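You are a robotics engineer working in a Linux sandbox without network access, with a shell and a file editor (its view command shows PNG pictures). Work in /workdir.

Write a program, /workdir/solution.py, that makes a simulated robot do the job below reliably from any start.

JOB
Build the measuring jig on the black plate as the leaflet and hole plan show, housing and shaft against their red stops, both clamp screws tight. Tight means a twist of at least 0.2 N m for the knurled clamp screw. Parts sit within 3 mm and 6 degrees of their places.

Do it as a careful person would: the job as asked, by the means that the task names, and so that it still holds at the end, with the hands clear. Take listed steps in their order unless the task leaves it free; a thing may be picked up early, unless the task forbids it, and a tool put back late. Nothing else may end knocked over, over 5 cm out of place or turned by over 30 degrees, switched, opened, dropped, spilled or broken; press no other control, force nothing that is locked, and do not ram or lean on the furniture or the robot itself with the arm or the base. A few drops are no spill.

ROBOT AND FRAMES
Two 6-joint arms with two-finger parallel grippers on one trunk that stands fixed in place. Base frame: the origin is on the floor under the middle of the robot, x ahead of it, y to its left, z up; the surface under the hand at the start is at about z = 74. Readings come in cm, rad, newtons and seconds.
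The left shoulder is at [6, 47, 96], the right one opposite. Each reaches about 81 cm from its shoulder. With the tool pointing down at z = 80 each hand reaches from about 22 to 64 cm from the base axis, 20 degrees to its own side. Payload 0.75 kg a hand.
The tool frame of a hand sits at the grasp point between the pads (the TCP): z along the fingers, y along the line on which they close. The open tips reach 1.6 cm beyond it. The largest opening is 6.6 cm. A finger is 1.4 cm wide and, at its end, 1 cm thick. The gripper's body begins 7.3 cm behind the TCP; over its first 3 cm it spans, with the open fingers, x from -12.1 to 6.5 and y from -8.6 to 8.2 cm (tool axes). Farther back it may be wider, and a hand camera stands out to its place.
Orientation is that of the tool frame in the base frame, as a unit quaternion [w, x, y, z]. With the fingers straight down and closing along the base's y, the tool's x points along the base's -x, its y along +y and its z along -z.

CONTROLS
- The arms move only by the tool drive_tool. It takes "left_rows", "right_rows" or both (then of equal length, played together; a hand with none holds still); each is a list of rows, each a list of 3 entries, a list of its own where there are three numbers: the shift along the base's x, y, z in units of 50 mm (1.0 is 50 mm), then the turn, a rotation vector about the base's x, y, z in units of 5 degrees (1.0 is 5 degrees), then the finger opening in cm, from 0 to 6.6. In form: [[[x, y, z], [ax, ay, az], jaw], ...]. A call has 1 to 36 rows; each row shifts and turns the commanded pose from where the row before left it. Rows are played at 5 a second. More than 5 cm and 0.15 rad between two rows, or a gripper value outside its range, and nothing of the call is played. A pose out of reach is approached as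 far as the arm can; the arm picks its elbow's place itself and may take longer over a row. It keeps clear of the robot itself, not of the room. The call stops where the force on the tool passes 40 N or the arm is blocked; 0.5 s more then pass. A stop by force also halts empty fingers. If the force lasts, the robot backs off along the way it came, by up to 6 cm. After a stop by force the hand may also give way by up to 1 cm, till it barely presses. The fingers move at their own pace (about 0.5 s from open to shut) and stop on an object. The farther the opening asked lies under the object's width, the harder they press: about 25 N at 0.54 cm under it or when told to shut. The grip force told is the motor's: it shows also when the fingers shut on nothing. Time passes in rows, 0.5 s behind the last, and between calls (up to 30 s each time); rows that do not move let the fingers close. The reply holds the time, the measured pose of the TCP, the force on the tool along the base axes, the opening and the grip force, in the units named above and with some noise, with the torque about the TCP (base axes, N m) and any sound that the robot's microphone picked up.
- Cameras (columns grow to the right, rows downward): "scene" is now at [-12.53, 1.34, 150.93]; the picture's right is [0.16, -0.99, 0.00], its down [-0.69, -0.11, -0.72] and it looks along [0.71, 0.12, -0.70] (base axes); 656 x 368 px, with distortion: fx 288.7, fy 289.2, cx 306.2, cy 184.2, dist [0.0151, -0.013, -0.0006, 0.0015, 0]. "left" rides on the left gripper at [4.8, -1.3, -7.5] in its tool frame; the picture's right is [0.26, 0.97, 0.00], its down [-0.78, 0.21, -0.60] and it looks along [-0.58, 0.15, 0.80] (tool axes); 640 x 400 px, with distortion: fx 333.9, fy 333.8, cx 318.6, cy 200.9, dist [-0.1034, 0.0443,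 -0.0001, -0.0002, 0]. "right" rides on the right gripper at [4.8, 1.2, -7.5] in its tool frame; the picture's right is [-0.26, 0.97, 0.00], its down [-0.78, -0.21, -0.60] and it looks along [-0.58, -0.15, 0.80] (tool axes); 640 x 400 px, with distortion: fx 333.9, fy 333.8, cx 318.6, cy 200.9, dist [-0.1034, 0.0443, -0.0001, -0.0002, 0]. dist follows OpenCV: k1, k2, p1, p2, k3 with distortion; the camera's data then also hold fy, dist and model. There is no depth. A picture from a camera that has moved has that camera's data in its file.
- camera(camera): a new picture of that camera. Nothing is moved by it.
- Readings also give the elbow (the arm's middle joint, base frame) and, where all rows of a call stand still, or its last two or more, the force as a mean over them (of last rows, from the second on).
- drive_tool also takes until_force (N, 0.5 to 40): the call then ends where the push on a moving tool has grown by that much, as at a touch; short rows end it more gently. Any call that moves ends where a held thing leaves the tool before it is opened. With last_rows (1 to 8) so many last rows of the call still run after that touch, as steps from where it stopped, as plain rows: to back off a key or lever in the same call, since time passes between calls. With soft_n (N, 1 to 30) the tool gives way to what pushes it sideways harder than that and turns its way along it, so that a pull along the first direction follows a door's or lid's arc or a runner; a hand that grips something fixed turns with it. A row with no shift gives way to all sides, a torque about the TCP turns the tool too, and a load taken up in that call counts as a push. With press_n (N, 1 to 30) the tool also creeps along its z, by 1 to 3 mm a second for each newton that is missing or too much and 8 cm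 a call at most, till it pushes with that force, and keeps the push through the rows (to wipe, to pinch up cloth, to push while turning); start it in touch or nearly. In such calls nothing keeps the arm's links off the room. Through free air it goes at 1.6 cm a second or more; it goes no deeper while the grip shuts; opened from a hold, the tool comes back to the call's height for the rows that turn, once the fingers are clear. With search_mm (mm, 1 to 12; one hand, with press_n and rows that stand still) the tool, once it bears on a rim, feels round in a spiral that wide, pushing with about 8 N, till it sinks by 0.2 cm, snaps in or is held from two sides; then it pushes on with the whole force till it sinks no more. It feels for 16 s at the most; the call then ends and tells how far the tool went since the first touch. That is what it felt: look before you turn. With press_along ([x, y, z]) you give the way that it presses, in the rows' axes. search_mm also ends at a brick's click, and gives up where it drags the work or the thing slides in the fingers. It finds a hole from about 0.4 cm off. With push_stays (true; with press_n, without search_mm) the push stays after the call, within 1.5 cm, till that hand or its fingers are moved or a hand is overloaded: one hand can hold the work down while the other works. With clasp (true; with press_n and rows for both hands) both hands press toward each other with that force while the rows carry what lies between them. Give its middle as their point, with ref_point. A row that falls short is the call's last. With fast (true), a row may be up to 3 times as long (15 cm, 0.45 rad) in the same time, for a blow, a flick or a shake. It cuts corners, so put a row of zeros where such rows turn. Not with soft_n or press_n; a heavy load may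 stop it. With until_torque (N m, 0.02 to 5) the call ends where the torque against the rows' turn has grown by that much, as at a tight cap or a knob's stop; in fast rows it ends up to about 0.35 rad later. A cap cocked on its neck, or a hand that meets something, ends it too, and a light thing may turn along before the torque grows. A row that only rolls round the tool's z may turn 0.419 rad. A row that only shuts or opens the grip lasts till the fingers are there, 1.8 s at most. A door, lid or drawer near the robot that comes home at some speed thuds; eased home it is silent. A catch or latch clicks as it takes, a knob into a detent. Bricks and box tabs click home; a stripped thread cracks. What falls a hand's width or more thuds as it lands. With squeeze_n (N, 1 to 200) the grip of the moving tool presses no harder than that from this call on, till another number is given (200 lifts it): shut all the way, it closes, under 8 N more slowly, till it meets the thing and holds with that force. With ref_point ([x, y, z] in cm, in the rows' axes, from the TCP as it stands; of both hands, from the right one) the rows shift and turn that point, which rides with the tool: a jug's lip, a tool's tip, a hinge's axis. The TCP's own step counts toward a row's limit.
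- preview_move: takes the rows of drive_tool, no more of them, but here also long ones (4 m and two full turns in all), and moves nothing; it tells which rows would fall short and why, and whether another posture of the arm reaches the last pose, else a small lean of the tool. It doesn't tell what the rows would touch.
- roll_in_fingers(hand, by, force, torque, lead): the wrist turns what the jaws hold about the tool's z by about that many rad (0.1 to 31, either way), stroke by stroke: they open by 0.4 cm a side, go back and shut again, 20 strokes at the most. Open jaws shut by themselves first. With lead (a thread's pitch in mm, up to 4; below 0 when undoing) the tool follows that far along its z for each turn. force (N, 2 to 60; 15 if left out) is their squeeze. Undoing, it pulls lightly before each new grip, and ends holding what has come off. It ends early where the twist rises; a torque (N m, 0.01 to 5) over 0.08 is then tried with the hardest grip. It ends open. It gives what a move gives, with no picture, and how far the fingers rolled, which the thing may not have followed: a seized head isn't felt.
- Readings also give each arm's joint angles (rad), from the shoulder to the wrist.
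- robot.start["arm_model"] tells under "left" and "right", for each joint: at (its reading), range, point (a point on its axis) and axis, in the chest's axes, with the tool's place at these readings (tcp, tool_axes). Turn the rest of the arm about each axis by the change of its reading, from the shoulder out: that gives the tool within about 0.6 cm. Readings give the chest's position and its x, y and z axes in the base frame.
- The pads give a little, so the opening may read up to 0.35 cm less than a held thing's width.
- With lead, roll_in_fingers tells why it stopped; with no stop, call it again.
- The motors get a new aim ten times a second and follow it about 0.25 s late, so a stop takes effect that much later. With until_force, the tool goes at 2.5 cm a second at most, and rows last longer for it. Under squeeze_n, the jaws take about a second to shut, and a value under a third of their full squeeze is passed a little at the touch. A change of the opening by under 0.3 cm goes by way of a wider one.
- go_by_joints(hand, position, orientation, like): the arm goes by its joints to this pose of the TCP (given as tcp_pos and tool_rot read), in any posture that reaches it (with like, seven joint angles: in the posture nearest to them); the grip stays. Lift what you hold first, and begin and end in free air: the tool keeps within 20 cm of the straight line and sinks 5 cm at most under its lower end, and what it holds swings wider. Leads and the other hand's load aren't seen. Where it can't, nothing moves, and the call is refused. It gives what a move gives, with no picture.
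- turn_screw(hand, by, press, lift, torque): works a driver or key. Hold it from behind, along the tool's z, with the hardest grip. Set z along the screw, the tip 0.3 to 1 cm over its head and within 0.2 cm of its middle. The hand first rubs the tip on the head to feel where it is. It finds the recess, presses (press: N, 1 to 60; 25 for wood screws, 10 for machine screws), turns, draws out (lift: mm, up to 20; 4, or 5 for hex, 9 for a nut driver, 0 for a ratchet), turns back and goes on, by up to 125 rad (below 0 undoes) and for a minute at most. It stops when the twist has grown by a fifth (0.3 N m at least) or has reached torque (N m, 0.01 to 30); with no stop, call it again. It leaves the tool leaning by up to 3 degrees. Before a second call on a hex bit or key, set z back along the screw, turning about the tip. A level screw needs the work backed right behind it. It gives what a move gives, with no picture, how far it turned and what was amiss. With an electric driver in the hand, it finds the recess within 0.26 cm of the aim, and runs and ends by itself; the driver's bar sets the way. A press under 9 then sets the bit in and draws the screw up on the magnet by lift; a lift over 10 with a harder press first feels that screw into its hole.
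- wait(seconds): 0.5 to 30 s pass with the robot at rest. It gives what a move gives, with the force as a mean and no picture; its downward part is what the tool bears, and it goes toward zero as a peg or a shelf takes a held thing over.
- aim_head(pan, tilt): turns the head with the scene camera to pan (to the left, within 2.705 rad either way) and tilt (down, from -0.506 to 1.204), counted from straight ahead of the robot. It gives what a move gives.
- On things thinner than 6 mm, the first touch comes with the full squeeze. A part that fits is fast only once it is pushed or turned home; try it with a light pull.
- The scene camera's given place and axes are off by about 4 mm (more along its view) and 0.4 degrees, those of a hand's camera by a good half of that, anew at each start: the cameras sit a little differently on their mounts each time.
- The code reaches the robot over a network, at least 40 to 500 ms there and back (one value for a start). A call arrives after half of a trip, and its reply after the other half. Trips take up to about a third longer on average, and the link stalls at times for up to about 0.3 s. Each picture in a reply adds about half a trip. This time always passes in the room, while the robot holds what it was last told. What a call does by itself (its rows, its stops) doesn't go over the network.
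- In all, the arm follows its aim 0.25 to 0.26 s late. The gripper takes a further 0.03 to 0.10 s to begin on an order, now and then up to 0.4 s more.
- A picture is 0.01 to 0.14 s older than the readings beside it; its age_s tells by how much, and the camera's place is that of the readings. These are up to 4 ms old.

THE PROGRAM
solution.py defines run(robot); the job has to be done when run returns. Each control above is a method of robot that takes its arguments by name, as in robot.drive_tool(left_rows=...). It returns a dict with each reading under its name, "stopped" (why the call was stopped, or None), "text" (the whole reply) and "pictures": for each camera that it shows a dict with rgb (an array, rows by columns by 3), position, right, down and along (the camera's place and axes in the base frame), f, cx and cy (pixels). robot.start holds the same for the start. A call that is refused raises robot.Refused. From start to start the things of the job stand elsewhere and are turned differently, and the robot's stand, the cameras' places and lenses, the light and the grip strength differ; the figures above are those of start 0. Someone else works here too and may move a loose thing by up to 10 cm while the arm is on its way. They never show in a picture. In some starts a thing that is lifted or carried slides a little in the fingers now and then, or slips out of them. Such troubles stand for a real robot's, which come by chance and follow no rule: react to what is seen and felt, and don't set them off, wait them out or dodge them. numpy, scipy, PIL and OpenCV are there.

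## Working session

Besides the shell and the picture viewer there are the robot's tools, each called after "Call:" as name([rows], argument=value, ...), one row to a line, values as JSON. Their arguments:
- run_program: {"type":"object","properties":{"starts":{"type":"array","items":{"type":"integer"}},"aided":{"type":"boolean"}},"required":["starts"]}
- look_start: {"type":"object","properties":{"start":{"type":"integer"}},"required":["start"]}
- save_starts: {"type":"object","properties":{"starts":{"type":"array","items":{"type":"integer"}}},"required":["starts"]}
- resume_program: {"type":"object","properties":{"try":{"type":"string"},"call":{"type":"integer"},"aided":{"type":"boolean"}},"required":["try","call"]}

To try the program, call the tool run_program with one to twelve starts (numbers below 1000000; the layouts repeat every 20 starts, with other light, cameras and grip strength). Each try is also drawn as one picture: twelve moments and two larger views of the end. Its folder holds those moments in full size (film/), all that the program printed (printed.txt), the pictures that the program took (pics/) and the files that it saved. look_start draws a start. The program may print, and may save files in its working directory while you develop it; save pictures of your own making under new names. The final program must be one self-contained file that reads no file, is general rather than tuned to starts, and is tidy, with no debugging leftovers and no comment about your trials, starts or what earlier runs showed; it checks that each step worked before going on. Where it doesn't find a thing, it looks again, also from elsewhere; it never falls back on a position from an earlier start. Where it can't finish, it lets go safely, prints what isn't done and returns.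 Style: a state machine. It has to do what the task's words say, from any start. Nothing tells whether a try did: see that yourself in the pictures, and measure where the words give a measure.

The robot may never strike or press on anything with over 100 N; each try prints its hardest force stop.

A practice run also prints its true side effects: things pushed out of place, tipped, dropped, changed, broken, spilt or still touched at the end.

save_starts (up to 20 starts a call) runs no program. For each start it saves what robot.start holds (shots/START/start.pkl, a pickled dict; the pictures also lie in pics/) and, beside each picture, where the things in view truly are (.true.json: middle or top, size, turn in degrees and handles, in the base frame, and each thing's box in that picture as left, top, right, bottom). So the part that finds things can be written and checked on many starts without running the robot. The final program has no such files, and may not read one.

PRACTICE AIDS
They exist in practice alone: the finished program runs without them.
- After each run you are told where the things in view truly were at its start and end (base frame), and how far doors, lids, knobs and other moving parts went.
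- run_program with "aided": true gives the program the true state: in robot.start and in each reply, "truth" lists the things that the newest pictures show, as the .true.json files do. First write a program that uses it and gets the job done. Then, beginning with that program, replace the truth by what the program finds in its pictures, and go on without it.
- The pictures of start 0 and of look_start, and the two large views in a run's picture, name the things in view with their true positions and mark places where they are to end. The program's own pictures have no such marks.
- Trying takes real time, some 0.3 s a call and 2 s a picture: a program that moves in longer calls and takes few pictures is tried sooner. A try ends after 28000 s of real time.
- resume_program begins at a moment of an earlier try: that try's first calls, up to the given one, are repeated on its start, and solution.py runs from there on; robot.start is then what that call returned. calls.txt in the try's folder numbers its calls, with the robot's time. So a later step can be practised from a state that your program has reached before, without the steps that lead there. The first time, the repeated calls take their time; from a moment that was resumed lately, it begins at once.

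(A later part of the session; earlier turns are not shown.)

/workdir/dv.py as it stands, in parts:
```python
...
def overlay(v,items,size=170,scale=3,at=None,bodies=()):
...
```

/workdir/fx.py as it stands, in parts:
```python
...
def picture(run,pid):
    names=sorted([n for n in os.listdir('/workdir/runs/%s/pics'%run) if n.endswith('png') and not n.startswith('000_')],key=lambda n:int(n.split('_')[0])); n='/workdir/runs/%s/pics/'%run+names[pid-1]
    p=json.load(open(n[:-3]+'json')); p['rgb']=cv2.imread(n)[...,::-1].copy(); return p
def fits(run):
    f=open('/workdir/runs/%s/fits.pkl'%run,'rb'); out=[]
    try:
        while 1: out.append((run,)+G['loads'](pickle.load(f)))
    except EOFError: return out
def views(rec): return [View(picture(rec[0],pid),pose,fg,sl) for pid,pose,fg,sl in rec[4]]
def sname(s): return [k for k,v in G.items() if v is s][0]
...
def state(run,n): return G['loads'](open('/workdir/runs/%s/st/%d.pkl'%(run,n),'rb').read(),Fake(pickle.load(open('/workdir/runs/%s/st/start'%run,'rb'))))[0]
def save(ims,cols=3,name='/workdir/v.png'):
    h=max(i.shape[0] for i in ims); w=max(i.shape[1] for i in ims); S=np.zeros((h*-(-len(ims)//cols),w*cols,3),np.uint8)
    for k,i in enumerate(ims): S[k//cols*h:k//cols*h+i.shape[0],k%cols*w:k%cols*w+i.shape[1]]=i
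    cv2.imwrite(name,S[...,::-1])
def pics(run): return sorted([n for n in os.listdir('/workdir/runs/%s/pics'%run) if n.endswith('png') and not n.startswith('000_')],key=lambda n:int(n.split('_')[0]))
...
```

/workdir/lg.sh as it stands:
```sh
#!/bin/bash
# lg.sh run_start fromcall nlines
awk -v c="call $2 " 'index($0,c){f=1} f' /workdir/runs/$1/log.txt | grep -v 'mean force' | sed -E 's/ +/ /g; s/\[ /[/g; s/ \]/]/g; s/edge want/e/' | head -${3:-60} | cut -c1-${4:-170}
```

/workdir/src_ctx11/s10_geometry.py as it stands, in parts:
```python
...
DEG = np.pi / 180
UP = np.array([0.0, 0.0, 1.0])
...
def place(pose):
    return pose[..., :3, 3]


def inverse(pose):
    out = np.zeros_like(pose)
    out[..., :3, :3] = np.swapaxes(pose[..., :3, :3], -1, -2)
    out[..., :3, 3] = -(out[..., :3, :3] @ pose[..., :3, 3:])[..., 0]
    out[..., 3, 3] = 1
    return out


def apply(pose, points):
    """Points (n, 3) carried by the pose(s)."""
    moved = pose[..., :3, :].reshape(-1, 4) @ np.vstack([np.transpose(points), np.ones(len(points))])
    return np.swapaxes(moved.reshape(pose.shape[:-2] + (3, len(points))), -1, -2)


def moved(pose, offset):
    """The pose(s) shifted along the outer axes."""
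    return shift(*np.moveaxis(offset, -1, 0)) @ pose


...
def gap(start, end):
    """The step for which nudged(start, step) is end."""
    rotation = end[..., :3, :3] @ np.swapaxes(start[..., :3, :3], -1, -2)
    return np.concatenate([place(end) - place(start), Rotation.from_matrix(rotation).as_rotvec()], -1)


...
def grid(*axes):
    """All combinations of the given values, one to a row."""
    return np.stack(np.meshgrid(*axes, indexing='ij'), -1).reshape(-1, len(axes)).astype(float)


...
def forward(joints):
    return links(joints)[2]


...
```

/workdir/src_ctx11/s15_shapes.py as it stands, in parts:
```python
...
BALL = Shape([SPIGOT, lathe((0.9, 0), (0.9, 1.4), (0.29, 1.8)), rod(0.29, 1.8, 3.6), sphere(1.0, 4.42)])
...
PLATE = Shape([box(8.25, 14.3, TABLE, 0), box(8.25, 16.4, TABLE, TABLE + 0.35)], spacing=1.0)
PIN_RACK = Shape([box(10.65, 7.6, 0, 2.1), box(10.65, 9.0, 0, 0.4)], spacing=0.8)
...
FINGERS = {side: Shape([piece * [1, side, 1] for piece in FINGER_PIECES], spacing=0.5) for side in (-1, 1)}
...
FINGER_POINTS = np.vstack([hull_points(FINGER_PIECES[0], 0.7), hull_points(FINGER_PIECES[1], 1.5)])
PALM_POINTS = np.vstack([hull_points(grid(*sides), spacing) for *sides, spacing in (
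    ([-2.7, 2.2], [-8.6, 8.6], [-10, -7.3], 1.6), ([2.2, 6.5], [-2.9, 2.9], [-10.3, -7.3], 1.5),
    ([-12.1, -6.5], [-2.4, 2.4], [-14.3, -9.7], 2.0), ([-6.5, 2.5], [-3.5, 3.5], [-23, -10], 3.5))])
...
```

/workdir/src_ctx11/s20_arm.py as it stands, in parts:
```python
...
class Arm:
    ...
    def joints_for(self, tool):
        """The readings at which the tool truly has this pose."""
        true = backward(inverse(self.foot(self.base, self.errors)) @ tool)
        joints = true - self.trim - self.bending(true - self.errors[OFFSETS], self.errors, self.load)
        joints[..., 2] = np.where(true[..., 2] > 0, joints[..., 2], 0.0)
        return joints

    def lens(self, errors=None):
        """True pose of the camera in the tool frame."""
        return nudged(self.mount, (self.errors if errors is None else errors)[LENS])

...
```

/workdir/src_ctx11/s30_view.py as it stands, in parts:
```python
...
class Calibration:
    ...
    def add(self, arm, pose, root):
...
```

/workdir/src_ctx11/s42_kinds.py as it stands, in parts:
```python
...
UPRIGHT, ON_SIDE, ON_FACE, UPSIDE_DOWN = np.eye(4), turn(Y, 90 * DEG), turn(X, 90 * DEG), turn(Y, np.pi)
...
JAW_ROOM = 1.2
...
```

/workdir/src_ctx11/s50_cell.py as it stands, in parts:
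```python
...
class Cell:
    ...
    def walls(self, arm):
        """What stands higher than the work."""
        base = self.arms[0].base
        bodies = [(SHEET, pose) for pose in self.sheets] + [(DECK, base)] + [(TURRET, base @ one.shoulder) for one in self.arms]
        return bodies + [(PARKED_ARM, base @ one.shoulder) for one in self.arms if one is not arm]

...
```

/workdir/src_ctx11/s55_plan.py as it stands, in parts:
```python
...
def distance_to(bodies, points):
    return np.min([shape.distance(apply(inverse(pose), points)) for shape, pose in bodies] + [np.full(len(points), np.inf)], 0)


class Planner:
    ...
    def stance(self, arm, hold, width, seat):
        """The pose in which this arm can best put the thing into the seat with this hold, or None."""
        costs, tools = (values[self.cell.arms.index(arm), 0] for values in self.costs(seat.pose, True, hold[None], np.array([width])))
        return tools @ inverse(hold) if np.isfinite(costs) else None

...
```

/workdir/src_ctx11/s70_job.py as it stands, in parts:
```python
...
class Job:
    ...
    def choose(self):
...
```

```bash
cd /workdir; export OPENBLAS_NUM_THREADS=1; cat > t.py <<'E'
from fx import *
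r='018_start10'
print(pics(r)[88:93])
save([picture(r,k)['rgb'] for k in (90,91,92)]+[cv2.imread('runs/%s/pics/000_scene.png'%r)[...,::-1]],2)
E
python3 t.py; cat src/s15_shapes.py | sed -n 95,173p
```

```text
['621_left.png', '627_left.png', '629_left.png', '633_left.png', '640_left.png']
    return grid([-half_x, half_x], [-half_y, half_y], [bottom, top])


# Parts that go into a hole have their origin where the spigot begins, and z up.
SPIGOT = lathe((0.32, -1.2), (0.39, -1.05), (0.39, 0))
REST = Shape([SPIGOT, rod(0.9, 0, 2.0, 0.07)])
STOP = Shape([SPIGOT, lathe((0.59, 0), (0.59, 4.25), (0.42, 4.42))])
HEEL = Shape([SPIGOT, rod(0.79, 0, 3.19), lathe((0.3, 3.19), (0.3, 3.68), (0.2, 3.8))])
BALL = Shape([SPIGOT, lathe((0.9, 0), (0.9, 1.4), (0.29, 1.8)), rod(0.29, 1.8, 3.6), sphere(1.0, 4.42)])
VEE = Shape([SPIGOT] + [prism([(0, 0), (side * 1.4, 0), (side * 1.4, 3.0), (side * 1.13, 3.0), (0, 1.87)], Y, -0.7, 0.7)
                        for side in (-1, 1)])
HOUSING = Shape([grid([-4.1, 6.7], [-4.2, 2.4], [0, 1.2]), rod(1.75, 1.2, 2.8)], [(1.07, 2.8, 0, 0, 1)], 0.4)
SHAFT = Shape([rod(0.8, -5.03, 5.03), rod(1.2, -1.3, 1.3)], spacing=0.35)
STRAP = Shape([prism([(x, side * y) for x, y in ((-3.8, 0.6), (-2.65, 0.9), (3.8, 0.9)) for side in (-1, 1)], Z, 0, 1)],
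              [(radius, z, x, 0, 2 * z - 1) for radius, x in ((0.45, 0), (0.35, 3)) for z in (0, 1)], 0.3)
SCREW = Shape([lathe((0.31, -4.97), (0.37, -4.9), (0.37, 0)), rod(0.78, 0, 0.9), lathe((1.17, 0.9), (1.29, 1.02), (1.29, 2.1))])

# What stays where it is. The plate's origin is on its top, that of the others on the table.
TABLE = -2.0
PLATE = Shape([box(8.25, 14.3, TABLE, 0), box(8.25, 16.4, TABLE, TABLE + 0.35)], spacing=1.0)
PIN_RACK = Shape([box(10.65, 7.6, 0, 2.1), box(10.65, 9.0, 0, 0.4)], spacing=0.8)
SCREW_RACK = Shape([box(1.5, 5.05, 0, 3.75), box(1.5, 6.6, 0, 0.4)], spacing=0.5)
CRADLE = Shape([box(6.2, 2.2, 0, 0.25)] + [box(0.45, 0.3, 0.25, 1.55) + at for at in grid([-3.8, 3.8], [-1.15, 1.15], [0])],
               spacing=0.5)
SHEET = Shape([prism([(0, 0), (14.85, 25.9), (15.5, 25.9), (19, 0)], Y, -21, 21)], spacing=3.0)

# The robot's own deck (base frame); the foot of an arm and a parked arm (frame of its shoulder).
DECK = Shape([grid([-45, 18.5], [-68, 68], [76, 83.3])], spacing=10.0)
TURRET = Shape([rod(9.5, -13, 4)], spacing=5.0)
PARKED_ARM = Shape([grid([-10, 37], [-10, 10], [-4, 36])], spacing=10.0)

# The finger on the tool's +y side with the gripper shut, and the rest of the hand.
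FINGER_PIECES = [np.vstack([grid([-0.25, 0.75], [0.03, 0.28], [1.8]), grid([-2.6, 2.35], [0.6, 3.0], [-5.3]),
                            grid([-2.9, 2.65], [1.2], [-5.3])]),
                 np.vstack([grid([-2.3, 2.2], [0.8, 2.7], [-4.2]), grid([-2.9, 2.85], [0.6, 3.0], [-5.3]),
                            grid([-2.4, 2.4], [0.6, 4.0], [-7.3])])]
FINGERS = {side: Shape([piece * [1, side, 1] for piece in FINGER_PIECES], spacing=0.5) for side in (-1, 1)}


def finger_bodies(tool, opening):
    return [(shape, tool @ shift(y=side * opening / 2)) for side, shape in FINGERS.items()]


def hull_points(corners, spacing):
    """Points all over the faces of a convex piece, about `spacing` apart."""
    hull, points = ConvexHull(corners), []
    for a, b, c in hull.points[hull.simplices]:
        shares = grid(*[np.linspace(0, 1, int(2 * max(length(b - a), length(c - a)) / spacing) + 2)] * 2)
        points.append(a + shares[shares.sum(1) < 1.001] @ [b - a, c - a])
    points = np.vstack([hull.points[hull.vertices]] + points)
    first = np.unique((points / spacing).round(), axis=0, return_index=True)[1]
    return points[np.union1d(first, np.arange(len(hull.vertices)))]


FINGER_POINTS = np.vstack([hull_points(FINGER_PIECES[0], 0.7), hull_points(FINGER_PIECES[1], 1.5)])
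PALM_POINTS = np.vstack([hull_points(grid(*sides), spacing) for *sides, spacing in (
    ([-2.7, 2.2], [-8.6, 8.6], [-10, -7.3], 1.6), ([2.2, 6.5], [-2.9, 2.9], [-10.3, -7.3], 1.5),
    ([-12.1, -6.5], [-2.4, 2.4], [-14.3, -9.7], 2.0), ([-6.5, 2.5], [-3.5, 3.5], [-23, -10], 3.5))])


def hand_points(opening):
    """Points on the hand in the tool frame, and the room (cm) that each needs around it."""
    finger = FINGER_POINTS + [0, opening / 2, 0]
    points = np.vstack([finger, finger * [1, -1, 1], PALM_POINTS])
    return points, np.interp(points[:, Z], [-10, -5, 1.8], [0.9, 0.35, 0.1])


def clearance(poses, points, needs, bodies, floor=TABLE, enough=1.0):
    """For each pose: how much more room than they need its points have, up to `enough`."""
    world, needs = apply(poses, points), np.broadcast_to(needs, len(points))
    room = np.minimum(world[..., Z] - floor - needs, enough)
    for shape, pose in bodies:
        corners = apply(pose, shape.corners)
        low, high = corners.min(0) - enough - 1, corners.max(0) + enough + 1
        i, j = np.nonzero((world[..., Z] < high[Z]) & (world[..., Y] > low[Y]) & (world[..., Y] < high[Y]))
        near = (world[i, j, X] > low[X]) & (world[i, j, X] < high[X])
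        i, j = i[near], j[near]
        room[i, j] = np.minimum(room[i, j], shape.distance(apply(inverse(pose), world[i, j])) - needs[j])
    return room.min(-1)
```

View /workdir/v.png

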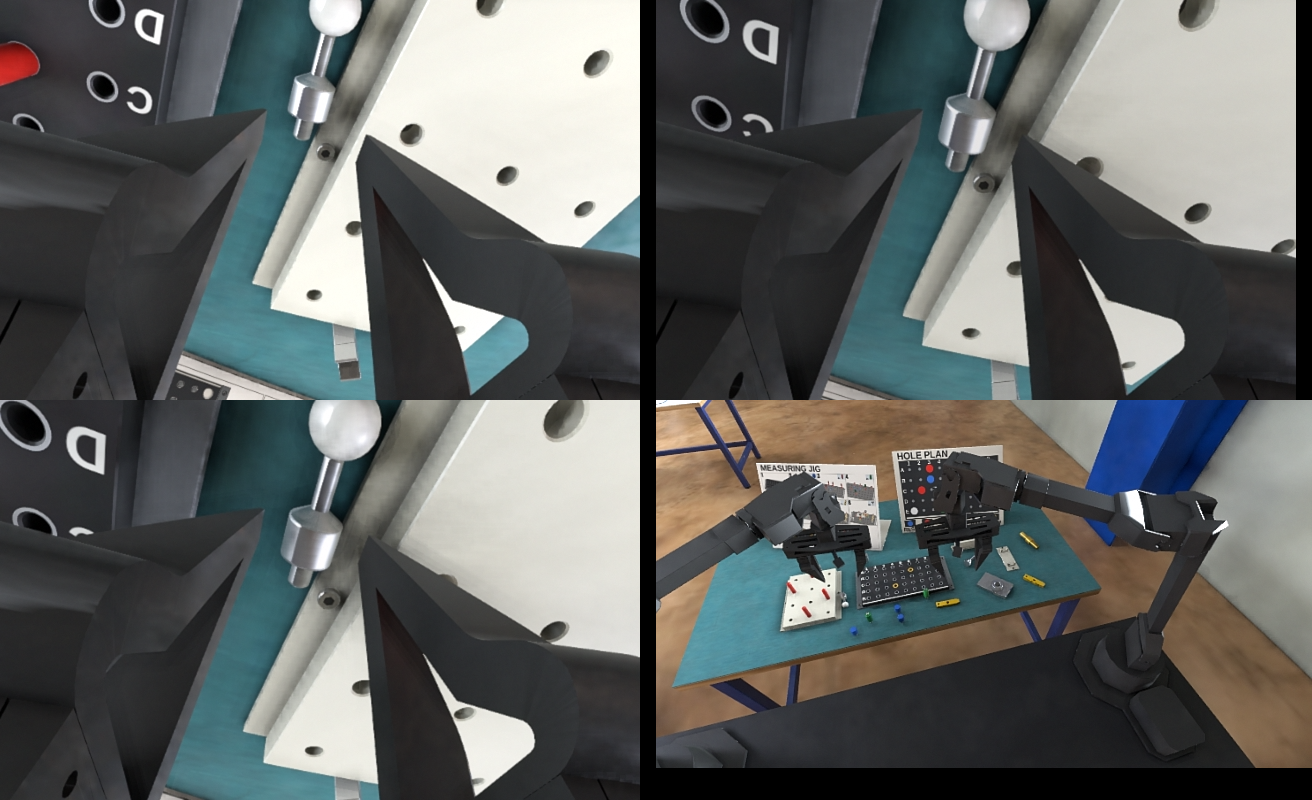

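```bash
cd /workdir; export OPENBLAS_NUM_THREADS=1; cat > t.py <<'E'
from fx import *
r='018_start10'
F=[f for f in fits(r) if 567<f[1]<=580]
j=state(r,567); c=j.cell
rack=[t for t in c.things if t.shape is PIN_RACK][0]; print(place(rack.pose), np.arctan2(rack.pose[1,0],rack.pose[0,0])/DEG)
f=F[-1]; v=views(f)[-1]
arm=c.arms[0]; tool=v.pose@inverse(arm.lens()); print(tool)
for side in (-1,1):
    P=apply(tool,(FINGER_POINTS+[0,(1.8+JAW_ROOM)/2,0])*[1,side,1])
    for nm,b in (('rack',(PIN_RACK,rack.pose)),('plate',(PLATE,UPRIGHT)),('ball',(BALL,f[7][0]))):
        d=distance_to([b],P); print(side,nm,d.min(),FINGER_POINTS[d.argmin()],P[d.argmin()])
P=apply(tool,PALM_POINTS); 
for t in c.things:
    d=distance_to([(t.shape,t.pose)],P).min()
    if d<4: print(t.kind.name,d)
print([distance_to([b],P).min() for b in c.walls(arm)])
print(JAW_ROOM)
save([overlay(v,[(PIN_RACK,rack.pose),(BALL,f[7][0])],400,2)],1)
E
python3 t.py; sed -n 1,146p src/s42_kinds.py
```

```text
[ 0.02 30.08 -2.13] -179.93695391095847
[[-0.99 -0.14 -0.   -2.5 ]
 [-0.14  0.99  0.   20.16]
 [ 0.    0.   -1.    1.59]
 [ 0.    0.    0.    1.  ]]
-1 rack 2.405384428801714 [-0.25  0.03  1.8 ] [-2.05 18.68 -0.21]
-1 plate 1.8424666296349663 [0.83 0.32 1.49] [-3.08 18.24  0.1 ]
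-1 ball 0.9828939076402009 [-0.25  0.03  1.8 ] [-2.05 18.68 -0.21]
1 rack 0.4071707802060889 [0.35 0.51 1.21] [-3.12 22.1   0.39]
1 plate 5.17281413687963 [0.75 0.03 1.8 ] [-3.46 21.57 -0.2 ]
1 ball 0.9235430257591458 [0.75 0.03 1.8 ] [-3.46 21.57 -0.2 ]
[np.float64(23.32477532659039), np.float64(16.343309918810665), np.float64(27.9563593652422), np.float64(37.827341524617744), np.float64(64.70187216842933), np.float64(48.57914658709694)]
1.2


# ---------------------------------------------------------------------------------------------
# The kinds of things, the ways to hold them, and their places in the jig
# ---------------------------------------------------------------------------------------------

UPRIGHT, ON_SIDE, ON_FACE, UPSIDE_DOWN = np.eye(4), turn(Y, 90 * DEG), turn(X, 90 * DEG), turn(Y, np.pi)
FINGERS_DOWN = turn(Y, np.pi)
ROUND, HALF_TURNS = turn(Z, np.arange(0, 360, 15) * DEG), turn(Z, [0, np.pi])
RANDOM = np.random.default_rng(1)
PAD = np.array([0.25, 0.0, 1.0])
JAW_ROOM = 1.2
STOP_LEAN = 0.06
SCREW_STANDING, SCREW_NEARLY_DOWN, SCREW_SEATED, THREAD_PITCH = 4.8, 4.3, 4.1, 0.125
LEANS = np.union1d(np.linspace(-135, 135, 25), [-39.5, 39.5])
STEEP, ANY_LEAN = LEANS[np.abs(LEANS) < 50], np.union1d(LEANS, np.linspace(-168.75, 180, 32))


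def grips(x, z, width, cost=0.0, spins=(0,), leans=LEANS, depths=slice(3)):
    """The (tool pose, width, cost) of ways to take a thing by this point of it. The fingers close
    along its y, turned by a spin; they lean away from its z, and hold it more or less near their ends."""
    return [(shift(x, 0, z) @ turn(Z, spin * DEG) @ turn(Y, lean * DEG) @ FINGERS_DOWN @ shift(*-PAD) @ shift(z=-short),
             width, cost + risk)
            for spin in spins for lean in leans for short, risk in ((0, 0), (0.35, 0.4), (0.62, 1.2))[depths]]


class Kind:
    """`lies` are the ways in which it comes to rest, `twins` the poses in which it looks the same.
    Its `stances` are the twins and, at a cost, poses `askew` from which it rights itself."""

    def __init__(self, name, shape, colour, count, lies, twins, holds=(), spigot=0.0, mass=0.03, askew=()):
        self.name, self.shape, self.colour, self.count = name, shape, colour, count
        self.lies, self.twins, self.spigot, self.mass = lies, np.array(twins), spigot, mass
        self.round, self.loose = len(twins) > 2, len(holds) > 0
        self.stances = np.vstack([self.twins] + [self.twins @ pose for pose in askew])
        self.stance_costs = np.where(np.arange(len(self.stances)) < len(twins), 0.0, 2.5)
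        points = RANDOM.uniform(shape.corners.min(0) - 1.3, shape.corners.max(0) + 1.3, (12000, 3))
        depth = -shape.distance(points)
        self.filling = points[(depth > 0.05) & (depth < 0.4)][:90]
        self.halo = points[(depth < -0.3) & (depth > -1.0)][:90]
        self.feet = shape.skin[RANDOM.permutation(len(shape.skin))[:70]]
        holds = [hold for hold in holds if shape.distance(apply(hold[0], hand_points(hold[1] + 0.1)[0])).min() > 0]
        self.holds, self.widths, self.hold_costs = (np.array([hold[k] for hold in holds]) for k in range(3))

    def levelled(self, pose):
        """The same pose; for a round thing, turned about its axis till its y is level."""
        return pose @ turn(Z, np.arctan2(pose[Z, Y], pose[Z, X])) if self.round else pose

    def nearest_twin(self, pose, other):
        """Of the poses that look like this one, the one that is turned most like the other."""
        poses = pose @ self.twins
        best = poses[np.einsum('tij,ij->t', poses[:, :3, :3], other[:3, :3]).argmax()]
        rest = inverse(best) @ other
        return best @ turn(Z, np.arctan2(rest[Y, X] - rest[X, Y], rest[X, X] + rest[Y, Y])) if self.round else best


class Thing:
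    """`seat` is the place in the jig that it has been put in, if any; `tight` is for screws."""

    def __init__(self, kind, pose):
        self.kind, self.shape, self.pose = kind, kind.shape, pose
        self.seat, self.tight = None, False
        self.mishaps, self.mendings, self.rescues = 0, 0, 0

    def middle(self):
        return apply(self.pose, self.shape.centre[None])[0]


PIN_RACKS = Kind('pin rack', PIN_RACK, 'grey', 1, [UPRIGHT], HALF_TURNS)
SCREW_RACKS = Kind('screw rack', SCREW_RACK, 'grey', 1, [UPRIGHT], HALF_TURNS)
CRADLES = Kind('cradle', CRADLE, 'grey', 1, [UPRIGHT], HALF_TURNS)
RESTS = Kind('rest post', REST, 'blue', 3, [UPRIGHT, ON_SIDE, UPSIDE_DOWN], ROUND, grips(0, 1.2, 1.8, leans=ANY_LEAN), 1.2)
STOPS = Kind('stop pin', STOP, 'red', 4, [UPRIGHT, ON_SIDE], ROUND, grips(0, 2.0, 1.2) + grips(0, 3.3, 1.2, 0.4), 1.2)
HEELS = Kind('heel post', HEEL, 'green', 2, [UPRIGHT, ON_SIDE], ROUND, grips(0, 1.6, 1.6) + grips(0, 2.4, 1.6, 0.3), 1.2)
BALLS = Kind('reference ball', BALL, 'grey', 1, [UPRIGHT, ON_SIDE], ROUND,
             grips(0, 1.05, 1.8, leans=LEANS[np.abs(LEANS) > 30]) + grips(0, 1.05, 1.8, 1.5, leans=STEEP), 1.2)
VEES = Kind('vee block', VEE, 'grey', 2, [UPRIGHT, ON_SIDE, ON_FACE, UPSIDE_DOWN], HALF_TURNS,
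            grips(0, 1.2, 1.4, 0, [0], ANY_LEAN) + grips(0, 1.5, 2.8, 0.2, [90], ANY_LEAN) + grips(0, 2.2, 2.8, 0.4, [90]), 1.2, 0.07)
SHAFTS = Kind('shaft', SHAFT, 'yellow', 1, [ON_SIDE], np.vstack([ROUND, UPSIDE_DOWN @ ROUND]),
              grips(0, 0, 2.4, leans=90 + STEEP), mass=0.23)
HOUSINGS = Kind('housing', HOUSING, 'grey', 1, [UPRIGHT], [UPRIGHT],
                grips(0, 2.45, 3.5, 0, range(0, 360, 15), STEEP, slice(1)), mass=0.26)
STRAPS = Kind('strap', STRAP, 'yellow', 2, [UPRIGHT, ON_FACE], [UPRIGHT, shift(z=1) @ turn(X, np.pi)],
              sum((grips(x, 0.97, 1.8, cost, [0, 180], STEEP, slice(2)) for x, cost in ((2, 0), (3.1, 0.5), (0, 0.7), (-2.2, 1.5))), []),
              mass=0.08, askew=shift(z=0.5) @ turn(X, [-0.1, 0.1]) @ shift(z=-0.5))
SCREWS = Kind('clamp screw', SCREW, 'grey', 2, [turn(Y, 81 * DEG), UPSIDE_DOWN], ROUND, grips(0, 1.5, 2.6, leans=ANY_LEAN), 3.7, 0.07)
LOOKALIKES = [(PIN_RACKS,), (HOUSINGS, CRADLES, SCREW_RACKS), (STOPS,), (RESTS,), (HEELS,), (SHAFTS, STRAPS),
              (HOUSINGS, CRADLES, SCREW_RACKS), (BALLS, SCREWS, VEES)]
ALL_KINDS = list(dict.fromkeys(sum(LOOKALIKES, ())))


class Seat:
    """A pose for a thing. Its point `tip` leads the way; it enters a hole (or takes a pin) by `depth`. The
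    thing comes down from `hover` above that, and in the end it is pushed along `push` against the `stops`."""

    def __init__(self, kind, pose, name, tip, depth=0.0, hover=1.2, push=(0, 0, 0), stops=()):
        self.kind, self.pose, self.name, self.stops = kind, pose, name, stops
        self.tip, self.depth, self.hover, self.push = shift(*tip), depth, hover, np.array(push, float)

    def miss(self, pose):
        """The step from this seat to a thing's pose."""
        return gap(self.kind.nearest_twin(self.pose, pose), pose)

    def gaps(self, pose):
        """How far a thing in this pose stays from each stop; below 0 it leans on the stop."""
        stops = np.reshape([HOLES[hole] + 2.8 * UP for hole in self.stops], (-1, 3))
        return self.kind.shape.distance(apply(inverse(pose), stops)) - 0.6

    def takes(self, pose, slack=0.0):
        """Whether a thing in this pose sits well enough, and against the stops."""
        miss = self.miss(pose)
        return (length(miss[:3]) < 0.22 + slack and length(miss[3:]) < 4 * DEG + slack / 2
                and (np.abs(self.gaps(pose) + STOP_LEAN) < 0.12 + slack).all())

    def is_near(self, pose):
        """Whether a thing in this pose only needs a shove."""
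        return len(self.stops) > 0 and (np.abs(self.miss(pose)) < [0.7, 0.7, 0.2, 0.06, 0.06, 0.14]).all()

    def bears(self, other):
        """Whether the thing in the other seat rests or leans on the thing in this one."""
        return JIG.index(other) > JIG.index(self) and any(
            one.kind.shape.distance(apply(inverse(one.pose) @ two.pose, two.kind.shape.skin)).min() < 0.2
            for one, two in ((self, other), (other, self)))


def in_hole(kind, hole, yaw=0.0):
    return Seat(kind, shift(*HOLES[hole]) @ turn(Z, yaw * DEG), hole, (0, 0, -kind.spigot), kind.spigot)


def on_heel(hole, yaw):
    return Seat(STRAPS, shift(*HOLES[hole]) @ shift(z=3.2) @ turn(Z, yaw * DEG), hole, (3, 0, 0), 0.6)


def on_thread(hole):
    """A screw that stands on the mouth of its thread."""
    return Seat(SCREWS, shift(*HOLES[hole]) @ shift(z=SCREW_STANDING), hole, (0, 0, -SCREW_STANDING), 4.2)


# The hole plan, in the order of the leaflet's steps.
JIG = ([in_hole(RESTS, hole) for hole in ('B3', 'B5', 'C4')]
       + [in_hole(STOPS, hole) for hole in ('A3', 'A5', 'A9', 'C2')]
       + [in_hole(HEELS, hole) for hole in ('B7', 'E4')]
       + [in_hole(BALLS, 'E1'), in_hole(VEES, 'B9', 90), in_hole(VEES, 'D9', 90),
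          Seat(SHAFTS, shift(0.37, -12, 3.0) @ ON_SIDE, 'the vees', (0, 0, 0), 0.0, 2.7, (1, 0, 0), ['A9']),
          Seat(HOUSINGS, shift(3.0, 4.3, 2.0) @ turn(Z, -90 * DEG), 'the rests', (0, 0, 0), 0.0, 3.0, (1, 1, 0), ['A3', 'A5', 'C2']),
          on_heel('B6', -90), on_heel('D4', 180), on_thread('B6'), on_thread('D4')])
```

View /workdir/v.png

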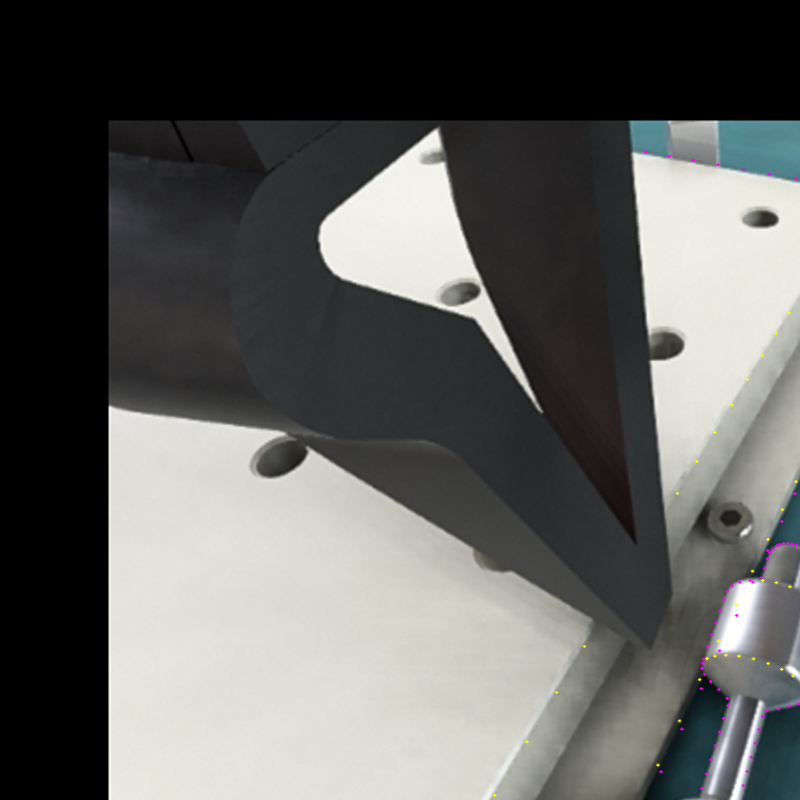

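```bash
cd /workdir; export OPENBLAS_NUM_THREADS=1; cat > t.py <<'E'
from fx import *
import glob
out=[]
for d in sorted(glob.glob('runs/01[78]_*')):
    r=d.split('/')[1]
    try: F=fits(r)
    except Exception as e: print(r,e); continue
    seen=set()
    for f in F:
        for pid,pose,fg,sl in f[4][-1:]:
            if pid in seen or len(f[5])<2 or not fg: continue
            seen.add(pid)
            bodies=f[5][1]
            for k,(shape,fp) in enumerate(fg):
                side=[s for s,v in FINGERS.items() if v is shape][0]
                thin=apply(fp,FINGER_POINTS*[1,side,1]); 
                thick=apply(fp,grid([-0.45,0.25,0.95],[0.5,1.0],[0.6,1.1,1.6])*[1,side,1])
                a,b=distance_to(bodies,thin).min(),distance_to(bodies,thick)
                if b.min()<0.12: 
                    near=min(bodies,key=lambda bd:distance_to([bd],thick).min())
                    out.append((b.min(),a,r,f[1],sname(f[2]),sname(near[0]),grid([-0.45,0.25,0.95],[0.5,1.0],[0.6,1.1,1.6])[b.argmin()]))
for o in sorted(out,key=lambda o:o[0])[:40]: print('%.2f thin %.2f'%o[:2],*o[2:])
E
timeout 550 python3 t.py
```

```text
-0.11 thin 0.24 017_start3 181 REST PLATE [0.95 1.   1.6 ]
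-0.11 thin 0.29 018_start23 225 REST PLATE [0.95 1.   1.6 ]
-0.04 thin 0.02 017_start6 506 BALL PIN_RACK [-0.45  1.    1.6 ]
-0.03 thin 0.10 018_start26 504 BALL PIN_RACK [-0.45  1.    1.6 ]
0.02 thin 0.41 018_start10 579 BALL PIN_RACK [-0.45  1.    1.6 ]
0.02 thin 0.36 017_start19 1017 SCREW SCREW_RACK [-0.45  1.    1.1 ]
0.02 thin 0.60 018_start12 127 REST PIN_RACK [0.95 1.   1.6 ]
0.07 thin 0.56 017_start3 595 HOUSING STOP [0.95 1.   1.6 ]
0.07 thin 0.49 017_start4 302 HEEL PIN_RACK [-0.45  1.    1.6 ]
0.09 thin 0.55 017_start12 85 REST PIN_RACK [0.95 1.   1.6 ]
0.10 thin 0.62 017_start6 863 HOUSING STOP [-0.45  1.    1.6 ]
0.10 thin 0.62 017_start6 861 HOUSING STOP [-0.45  1.    1.6 ]
0.10 thin 0.24 017_start3 548 SHAFT CRADLE [0.95 1.   1.6 ]
0.11 thin 0.62 017_start6 865 HOUSING STOP [-0.45  1.    1.6 ]
0.11 thin 0.12 017_start10 482 BALL PIN_RACK [0.95 1.   1.6 ]
0.11 thin 0.62 017_start6 867 HOUSING STOP [-0.45  1.    1.6 ]
0.11 thin 0.28 018_start35 204 REST PIN_RACK [-0.45  1.    1.6 ]
```

```bash
cd /workdir; for a in "017_start3 181" "018_start23 225" "017_start6 506" "018_start26 504" "017_start19 1017" "018_start12 127"; do set -- $a; c=$(grep -oE "^\[fetch\] call [0-9]+" runs/$1/log.txt | awk -v n=$2 '$3<n{c=$3} END{print c}'); echo "== $a"; ./lg.sh $1 $c 14 150 | grep -vE "sync|choose|truth" | awk '/\[put/{exit} {print}' | head -9; done
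```

```text
== 017_start3 181
[fetch] call 170 pic 34 sim 316 real 374 cpu 29 rest post [-0.11 19.22 -1.12] > C4 left cost 4.3 lean 45c w1.8
 locate ['0.81', '0.85', '0.85'] [-1.18 -2.01 -0.57 -0.06 0.15 0.2] [0.14 19.16 -1.17]
 locate ['0.84', '0.71', '0.88', '0.88'] [0.34 -0.02 -0.24 -0. 0. -0.21] [0.17 19.16 -1.2]
 e [1.46 0.54 -1.82] left [0.44 0.93 -0.02 0.61 0.07 0.12] F [-1.6, 1.8, 3.9] dq [1.19 1.28 -1.7 -2.61 3.81 9.1] True 0.0
 e [0.44 0.93 -0.02] left [0.81 0.52 0.27 0.28 -0.1 0.11] F [1.1, 0.7, -1.9] dq [1.66 -1.35 2.11 5.96 -0.6 -2.95] True 0.0
 locate ['0.84', '0.88', '0.88'] [0.12 0.02 -0.18 -0. 0.01 -0.2] [0.18 19.16 -1.21]
 grip [-1.33 0. 1.14 -0. -0.22 0.] 1.69 1.8
 e [0.01 -0.02 10.] left [1. 1.12 -1.29 0.25 0.2 -0.69] F [3.2, -2.5, -5.6] dq [1.52 5.17 0.4 8.28 1.57 0.01] False 0.0
 e [1. 1.12 8.72] left [1.51 0.31 -0.83 -0.13 -0.05 -0.95] F [2.2, -2.0, -5.8] dq [0.98 5.12 0.06 13.34 0.63 -7.03] False 0.0
== 018_start23 225
[fetch] call 214 pic 36 sim 424 real 537 cpu 27 rest post [-0.09 19.3 -1.18] > C4 left cost 4.6 lean 45c w1.8
 locate ['0.84', '0.87', '0.87'] [-0.19 -2.86 -0.21 -0.14 0.34 -0.81] [0.26 19.17 -1.2]
 locate ['0.85', '0.71', '0.90', '0.89'] [0.13 0.01 -0.11 -0. 0. -0.16] [0.27 19.17 -1.21]
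 e [0.98 -0.43 -2.5] left [-0.14 -0.15 0.29 0.01 -0.17 -0.21] F [-1.9, 2.0, 3.4] dq [-0.57 -1.41 2.38 3.63 -1.4 -0.2] True 0.0
 locate ['0.86', '0.89', '0.89'] [-0. -0.01 0.06 -0. 0.01 -0.05] [0.27 19.17 -1.2]
 grip [-0.85 0. -0.21 0. -0.05 0.] 1.65 1.8
 e [0. -0.01 10.] left [0.26 -1.69 0.07 -0.2 0.11 -0.76] F [3.2, -1.8, -6.6] dq [-2.61 1.91 -1.47 6.02 -0.15 -2.61] False 0.0
 e [0.26 -1.69 10.] left [0.23 -0.05 -0.38 -0.14 0.31 -0.75] F [3.1, -4.1, -5.9] dq [-0.05 1.58 -0.26 1.9 0.22 2.22] False 0.0
== 017_start6 506
[fetch] call 496 pic 83 sim 808 real 966 cpu 44 reference ball [3.34 19.38 -1.02] > E1 left cost 5.1 lean 43c w1.8
 locate ['0.80', '0.78', '0.79'] [-0.63 -0.03 0.07 0.45 -0.83 0.23] [5.14 20.36 -1.1]
 locate ['0.83', '0.34', '0.82', '0.83'] [0.68 0.39 -0.55 0.04 -0.07 -0.1] [5.21 20.4 -1.15]
 e [1.89 0.98 -1.7] left [0.6 -0.22 0.53 0.13 0.17 0.29] F [-2.8, 1.6, 4.5] dq [1.5 -1.42 -0.7 -2.95 -3.01 4.15] True 0.0
 locate ['0.84', '0.84', '0.84'] [0.25 0.12 -0.14 0.01 -0.02 -0.06] [5.24 20.42 -1.16]
 grip [-0.83 -0. -0.02 -0. 0.05 -0.] 1.65 1.8
 e [0. 0. 10.] left [-1.26 0.19 -4.35 0.13 0.37 -0.32] F [3.7, -2.9, -5.1] dq [-2.06 9.55 -2.34 0.9 2.52 -2.02] False 0.0
 e [-1.26 0.19 5.66] left [0.08 1.43 -2.39 0.11 0.36 -0.64] F [4.0, -3.4, -6.5] dq [1.97 4.11 0.97 1.82 -1.51 5.07] False 0.0
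== 018_start26 504
[fetch] call 491 pic 77 sim 986 real 1325 cpu 49 reference ball [3.38 19.3 -0.98] > E1 left cost 5.4 lean 43c w1.8
 locate ['0.70', '0.67', '0.71'] [-1. 0.42 -0.63 0.7 -1.33 -0.31] [5.14 20.33 -1.1]
 locate ['0.77', '0.46', '0.78', '0.78'] [0.77 0.48 -0.66 -0.02 0.05 -0.01] [5.22 20.38 -1.16]
 e [0.73 0.76 -3.11] left [-0.91 1.13 -1.69 0.44 0.23 0.17] F [0.0, -0.8, 2.5] dq [-0.02 3.02 -0.27 -3. 3.88 4.89] True 0.0
 e [-0.91 1.13 -1.69] left [0.75 -1.04 1.59 -0.18 -0.27 0.11] F [-6.4, 6.7, 2.9] dq [-0.74 -1.94 -0.86 3.25 -0.9 -5.92] True 0.0
 e [0.75 -1.04 1.59] left [-0.73 0.66 -0.18 -0.17 -0.29 0.37] F [-1.3, 0.5, -4.0] dq [-0.46 -2.79 8.45 7.71 -3.39 -16.45] True 0.0
 locate ['0.79', '0.80', '0.80'] [-0.01 0.05 0.02 -0.02 0.04 -0.01] [5.22 20.39 -1.16]
 grip [-0.3 0. -0.17 -0. -0.23 -0.] 1.69 1.8
 e [-0.01 0.01 10.] left [1.51 0.15 2.33 -0.3 -0.37 -0.07] F [6.9, -4.4, -6.3] dq [0.24 -1.33 -2.16 6.25 3.47 -8.58] False 0.0
== 017_start19 1017
[fetch] call 1007 pic 153 sim 1645 real 1942 cpu 55 clamp screw [14.09 -35.52 -1.2] > the mat right cost 12.5 lean 44c w2.6
 locate ['0.78'] [-0.34 0.35 0.17 -1.41 1.01 -0.59] [14.79 -34.28 -0.92]
 locate ['0.82', '0.40'] [-0.83 -0.8 0.59 -0.87 0.65 -0.56] [14.71 -34.36 -0.86]
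 e [0.56 0.87 -4.4] left [0.69 0.44 0.66 0.18 -0.15 -0.12] F [-8.0, -1.4, 3.9] dq [0.63 -0.72 0.58 4.05 -3.16 -0.73] True 0.0
 locate ['0.84'] [-0.38 -0.36 0.47 -0.95 0.68 -0.37] [14.67 -34.4 -0.81]
 grip [-1.81 0. -0.33 0. 0.96 0.] 2.46 2.6
 e [-0.02 0. 10.] left [-0.37 -0.58 0.3 -0.22 -0.08 -0.08] F [7.7, 0.8, -5.5] dq [-1.58 -0.81 0.45 -0.59 3.89 -3.42] False 0.0
 e [-0.37 -0.58 10.] left [0.54 -0.27 2.11 -0.34 -0.48 -0.35] F [3.2, 0.6, -6.0] dq [-0.33 -4.42 1.76 -0.54 -0.67 -2.33] False 0.0
 e [0.54 -0.27 10.] left [0.83 0.85 1.93 -0.03 -0.66 -0.3] F [8.4, 0.7, -5.8] dq [-0.25 -1.2 -1.73 6.77 2.34 -7.42] False 0.0
== 018_start12 127
[fetch] call 115 pic 26 sim 208 real 269 cpu 22 rest post [9.69 19.82 -0.46] > B3 left cost 0.4 lean 1d w1.8
 locate ['0.84', '0.87', '0.88'] [-0.24 0.47 0.18 -0.52 -0.11 0.] [9.67 19.87 -0.84]
 locate ['0.85', '0.74', '0.90', '0.90'] [-0.17 0.03 0.5 0. -0. -0.] [9.65 19.87 -0.79]
 e [0.31 -0.44 -3.74] left [-0.12 -0.2 -0.85 -0.03 -0.01 0.06] F [-6.1, 1.8, 1.2] dq [-0.12 3.26 -3.43 -0.88 2.53 -0.41] True 0.0
 locate ['0.87', '0.91', '0.91'] [0.05 -0.07 0.01 0.01 -0.01 -0.] [9.66 19.86 -0.79]
 grip [0.26 -0. 0.54 -0. -0.04 -0.] 1.65 1.8
 e [-0.02 0.01 10.] left [2.25 -0.94 2.7 -0.23 -0.53 0.06] F [4.2, -1.7, -3.8] dq [0.11 -5.2 0.48 -0.08 -6.62 -0.98] False 0.0
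 e [2.25 -0.94 10.] left [-0.44 -0.12 0.86 0.12 0.22 0.04] F [8.9, -4.0, -4.2] dq [-0.67 -1.63 0.1 0.46 3.29 -1.41] False 0.0
 e [-0.44 -0.12 3.53] left [-0.15 -0.21 1.73 0.12 0.22 0.03] F [9.2, -4.2, -3.7] dq [-0.53 -2.32 -1.61 0.24 4.66 -1.02] False 0.0
```

```bash
cd /workdir; export OPENBLAS_NUM_THREADS=1; grep -h '!!' runs/018_start21/log.txt runs/018_start33/log.txt runs/018_start2/log.txt | cut -c1-700; cat > t.py <<'E'
from fx import *
for r,n in (('018_start21',699),('018_start33',589)):
    j=state(r,n); j.choose(); m=j.move; a=m.arm
    q0=a.joints_for(m.tool); q1=a.joints_for(moved(m.tool,10*UP)); q2=a.joints_for(moved(m.stance@m.hold,8*UP)); print(m.cost,q0,q1,q2)
    for q in (q1,q2):
        J=gap(forward(q),forward(q+0.001*np.eye(6)))/0.001; J[:,:3]/=100
        print(np.abs(np.linalg.inv(J))[:3].round(1))
E
python3 t.py; sed -n 120,166p src/s10_geometry.py
```

```text
   !! 726 stopped in row 5 (left hand): the force on the tool passed its limit at 40 N (the readings are from after the stop); the commanded pose is now the measured one {'stopped in row 5 (left hand)': 'the force on the tool passed its limit at 40 N (the readings are from after the stop); the commanded pose is now the measured one'}
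   !! 729 stopped in row 5 (left hand): the force on the tool passed its limit at 40 N (the readings are from after the stop); the commanded pose is now the measured one {'stopped in row 5 (left hand)': 'the force on the tool passed its limit at 40 N (the readings are from after the stop); the commanded pose is now the measured one'}
   !! 1379 stopped in row 11 (left hand): the held thing left the tool; the commanded pose is now the measured one {'stopped in row 11 (left hand)': 'the held thing left the tool; the commanded pose is now the measured one'}
   !! 1430 stopped in row 2 (left hand): the held thing left the tool; the commanded pose is now the measured one {'stopped in row 2 (left hand)': 'the held thing left the tool; the commanded pose is now the measured one'}
   !! 616 stopped in row 6 (left hand): the force on the tool passed its limit at 40 N (the readings are from after the stop); the commanded pose is now the measured one {'stopped in row 6 (left hand)': 'the force on the tool passed its limit at 40 N (the readings are from after the stop); the commanded pose is now the measured one'}
   !! 656 stopped in row 9 (left hand): the held thing left the tool; the commanded pose is now the measured one {'stopped in row 9 (left hand)': 'the held thing left the tool; the commanded pose is now the measured one'}
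   !! 1573 stopped in row 3 (right hand): the held thing left the tool; the commanded pose is now the measured one {'stopped in row 3 (right hand)': 'the held thing left the tool; the commanded pose is now the measured one'}
3.6629727129680787 [-1.09  1.38  0.51 -0.44  0.66  0.71] [-1.09  1.23  0.46 -0.36  0.83  0.59] [-0.51  0.91  1.   -0.71  1.15  1.59]
[[ 1.5  3.4  6.6  0.1  3.6  0.4]
 [ 0.8  6.4 12.6  2.6  5.5  3.9]
 [ 0.   0.9  1.6  0.8  2.3  1.2]]
[[0.9 3.2 5.9 0.8 2.6 1.2]
 [1.7 1.8 3.3 0.4 0.1 2.4]
 [0.  1.3 1.1 0.7 1.8 1.7]]
3.8844407619687398 [-1.14  1.38  0.5   0.26  0.61 -0.41] [-1.14  1.23  0.47  0.22  0.8  -0.35] [-0.97  0.66  1.44  0.88  0.98 -1.77]
[[ 1.6  3.   5.8  1.9  2.5  3. ]
 [ 0.7  6.5 12.8  0.8  6.3  1. ]
 [ 0.   0.9  1.6  0.5  2.4  0.8]]
[[1.8 1.6 2.8 0.4 0.5 2.3]
 [1.3 2.3 4.  1.1 1.9 0.7]
 [0.  1.7 1.  1.4 1.7 2.5]]
# ---------------------------------------------------------------------------------------------

UPPER_ARM, FOREARM, HAND = 30.594, 30.0, 19.97
ELBOW_CRANK = 0.1974
JOINT_LOW = np.array([-2.2, -1.2, 0.25, -2.0, 0.25, -2.98])
JOINT_HIGH = np.array([2.2, 1.41, 2.7, 2.0, 2.13, 2.98])
FLANGE = turn(Y, np.pi / 2)


def links(joints):
    """Poses of elbow, wrist and tool."""
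    waist, upper, bend, roll, pitch, spin = np.moveaxis(joints, -1, 0)
    elbow = turn(Z, waist) @ turn(Y, upper) @ shift(z=UPPER_ARM) @ turn(Y, bend - np.pi / 2)
    wrist = elbow @ shift(x=FOREARM) @ turn(X, roll)
    return elbow, wrist, wrist @ turn(Y, pitch) @ turn(X, spin) @ FLANGE @ shift(z=HAND)


def forward(joints):
    return links(joints)[2]


def backward(tool):
    """Joints for the tool pose(s); beyond the reach the elbow comes out straight."""
    wrist = place(tool) - HAND * tool[..., :3, Z]
    waist = np.arctan2(wrist[..., Y], wrist[..., X])
    span = np.clip(length(wrist), 1.0, UPPER_ARM + FOREARM)
    bend = np.arccos(np.clip((span ** 2 - UPPER_ARM ** 2 - FOREARM ** 2) / (2 * UPPER_ARM * FOREARM), -1, 1))
    upper = (np.arctan2(length(wrist[..., :2]), wrist[..., Z])
             - np.arctan2(FOREARM * np.sin(bend), UPPER_ARM + FOREARM * np.cos(bend)))
    rest = turn(Y, np.pi / 2 - upper - bend) @ turn(Z, -waist) @ tool @ FLANGE.T
    return np.stack([waist, upper, bend, np.arctan2(rest[..., 1, 0], -rest[..., 2, 0]),
                     np.arccos(np.clip(rest[..., 0, 0], -1, 1)), np.arctan2(rest[..., 0, 1], rest[..., 0, 2])], -1)


def weight_torques(joints, load=0.0):
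    """Rough torque (N m) of the arm's weight and of a load (kg) about each joint."""
    elbow, wrist, tool = links(joints)
    torques = np.zeros(np.shape(joints))
    weights = [(place(elbow) / 2, 0.8, 1), ((place(elbow) + place(wrist)) / 2, 0.75, 2),
               ((place(wrist) + place(tool)) / 2, 0.8, 4), (place(tool), load, 4)]
    axes = [(1, elbow[..., :3, Y], 0.0), (2, elbow[..., :3, Y], place(elbow)),
            (3, wrist[..., :3, X], place(wrist)), (4, wrist[..., :3, Y], place(wrist))]
    for (centre, mass, last), (joint, axis, pivot) in itertools.product(weights, axes):
        if joint <= last:
            lever = centre - pivot
            torques[..., joint] += 0.0981 * mass * (lever[..., X] * axis[..., Y] - lever[..., Y] * axis[..., X])
    return torques
```

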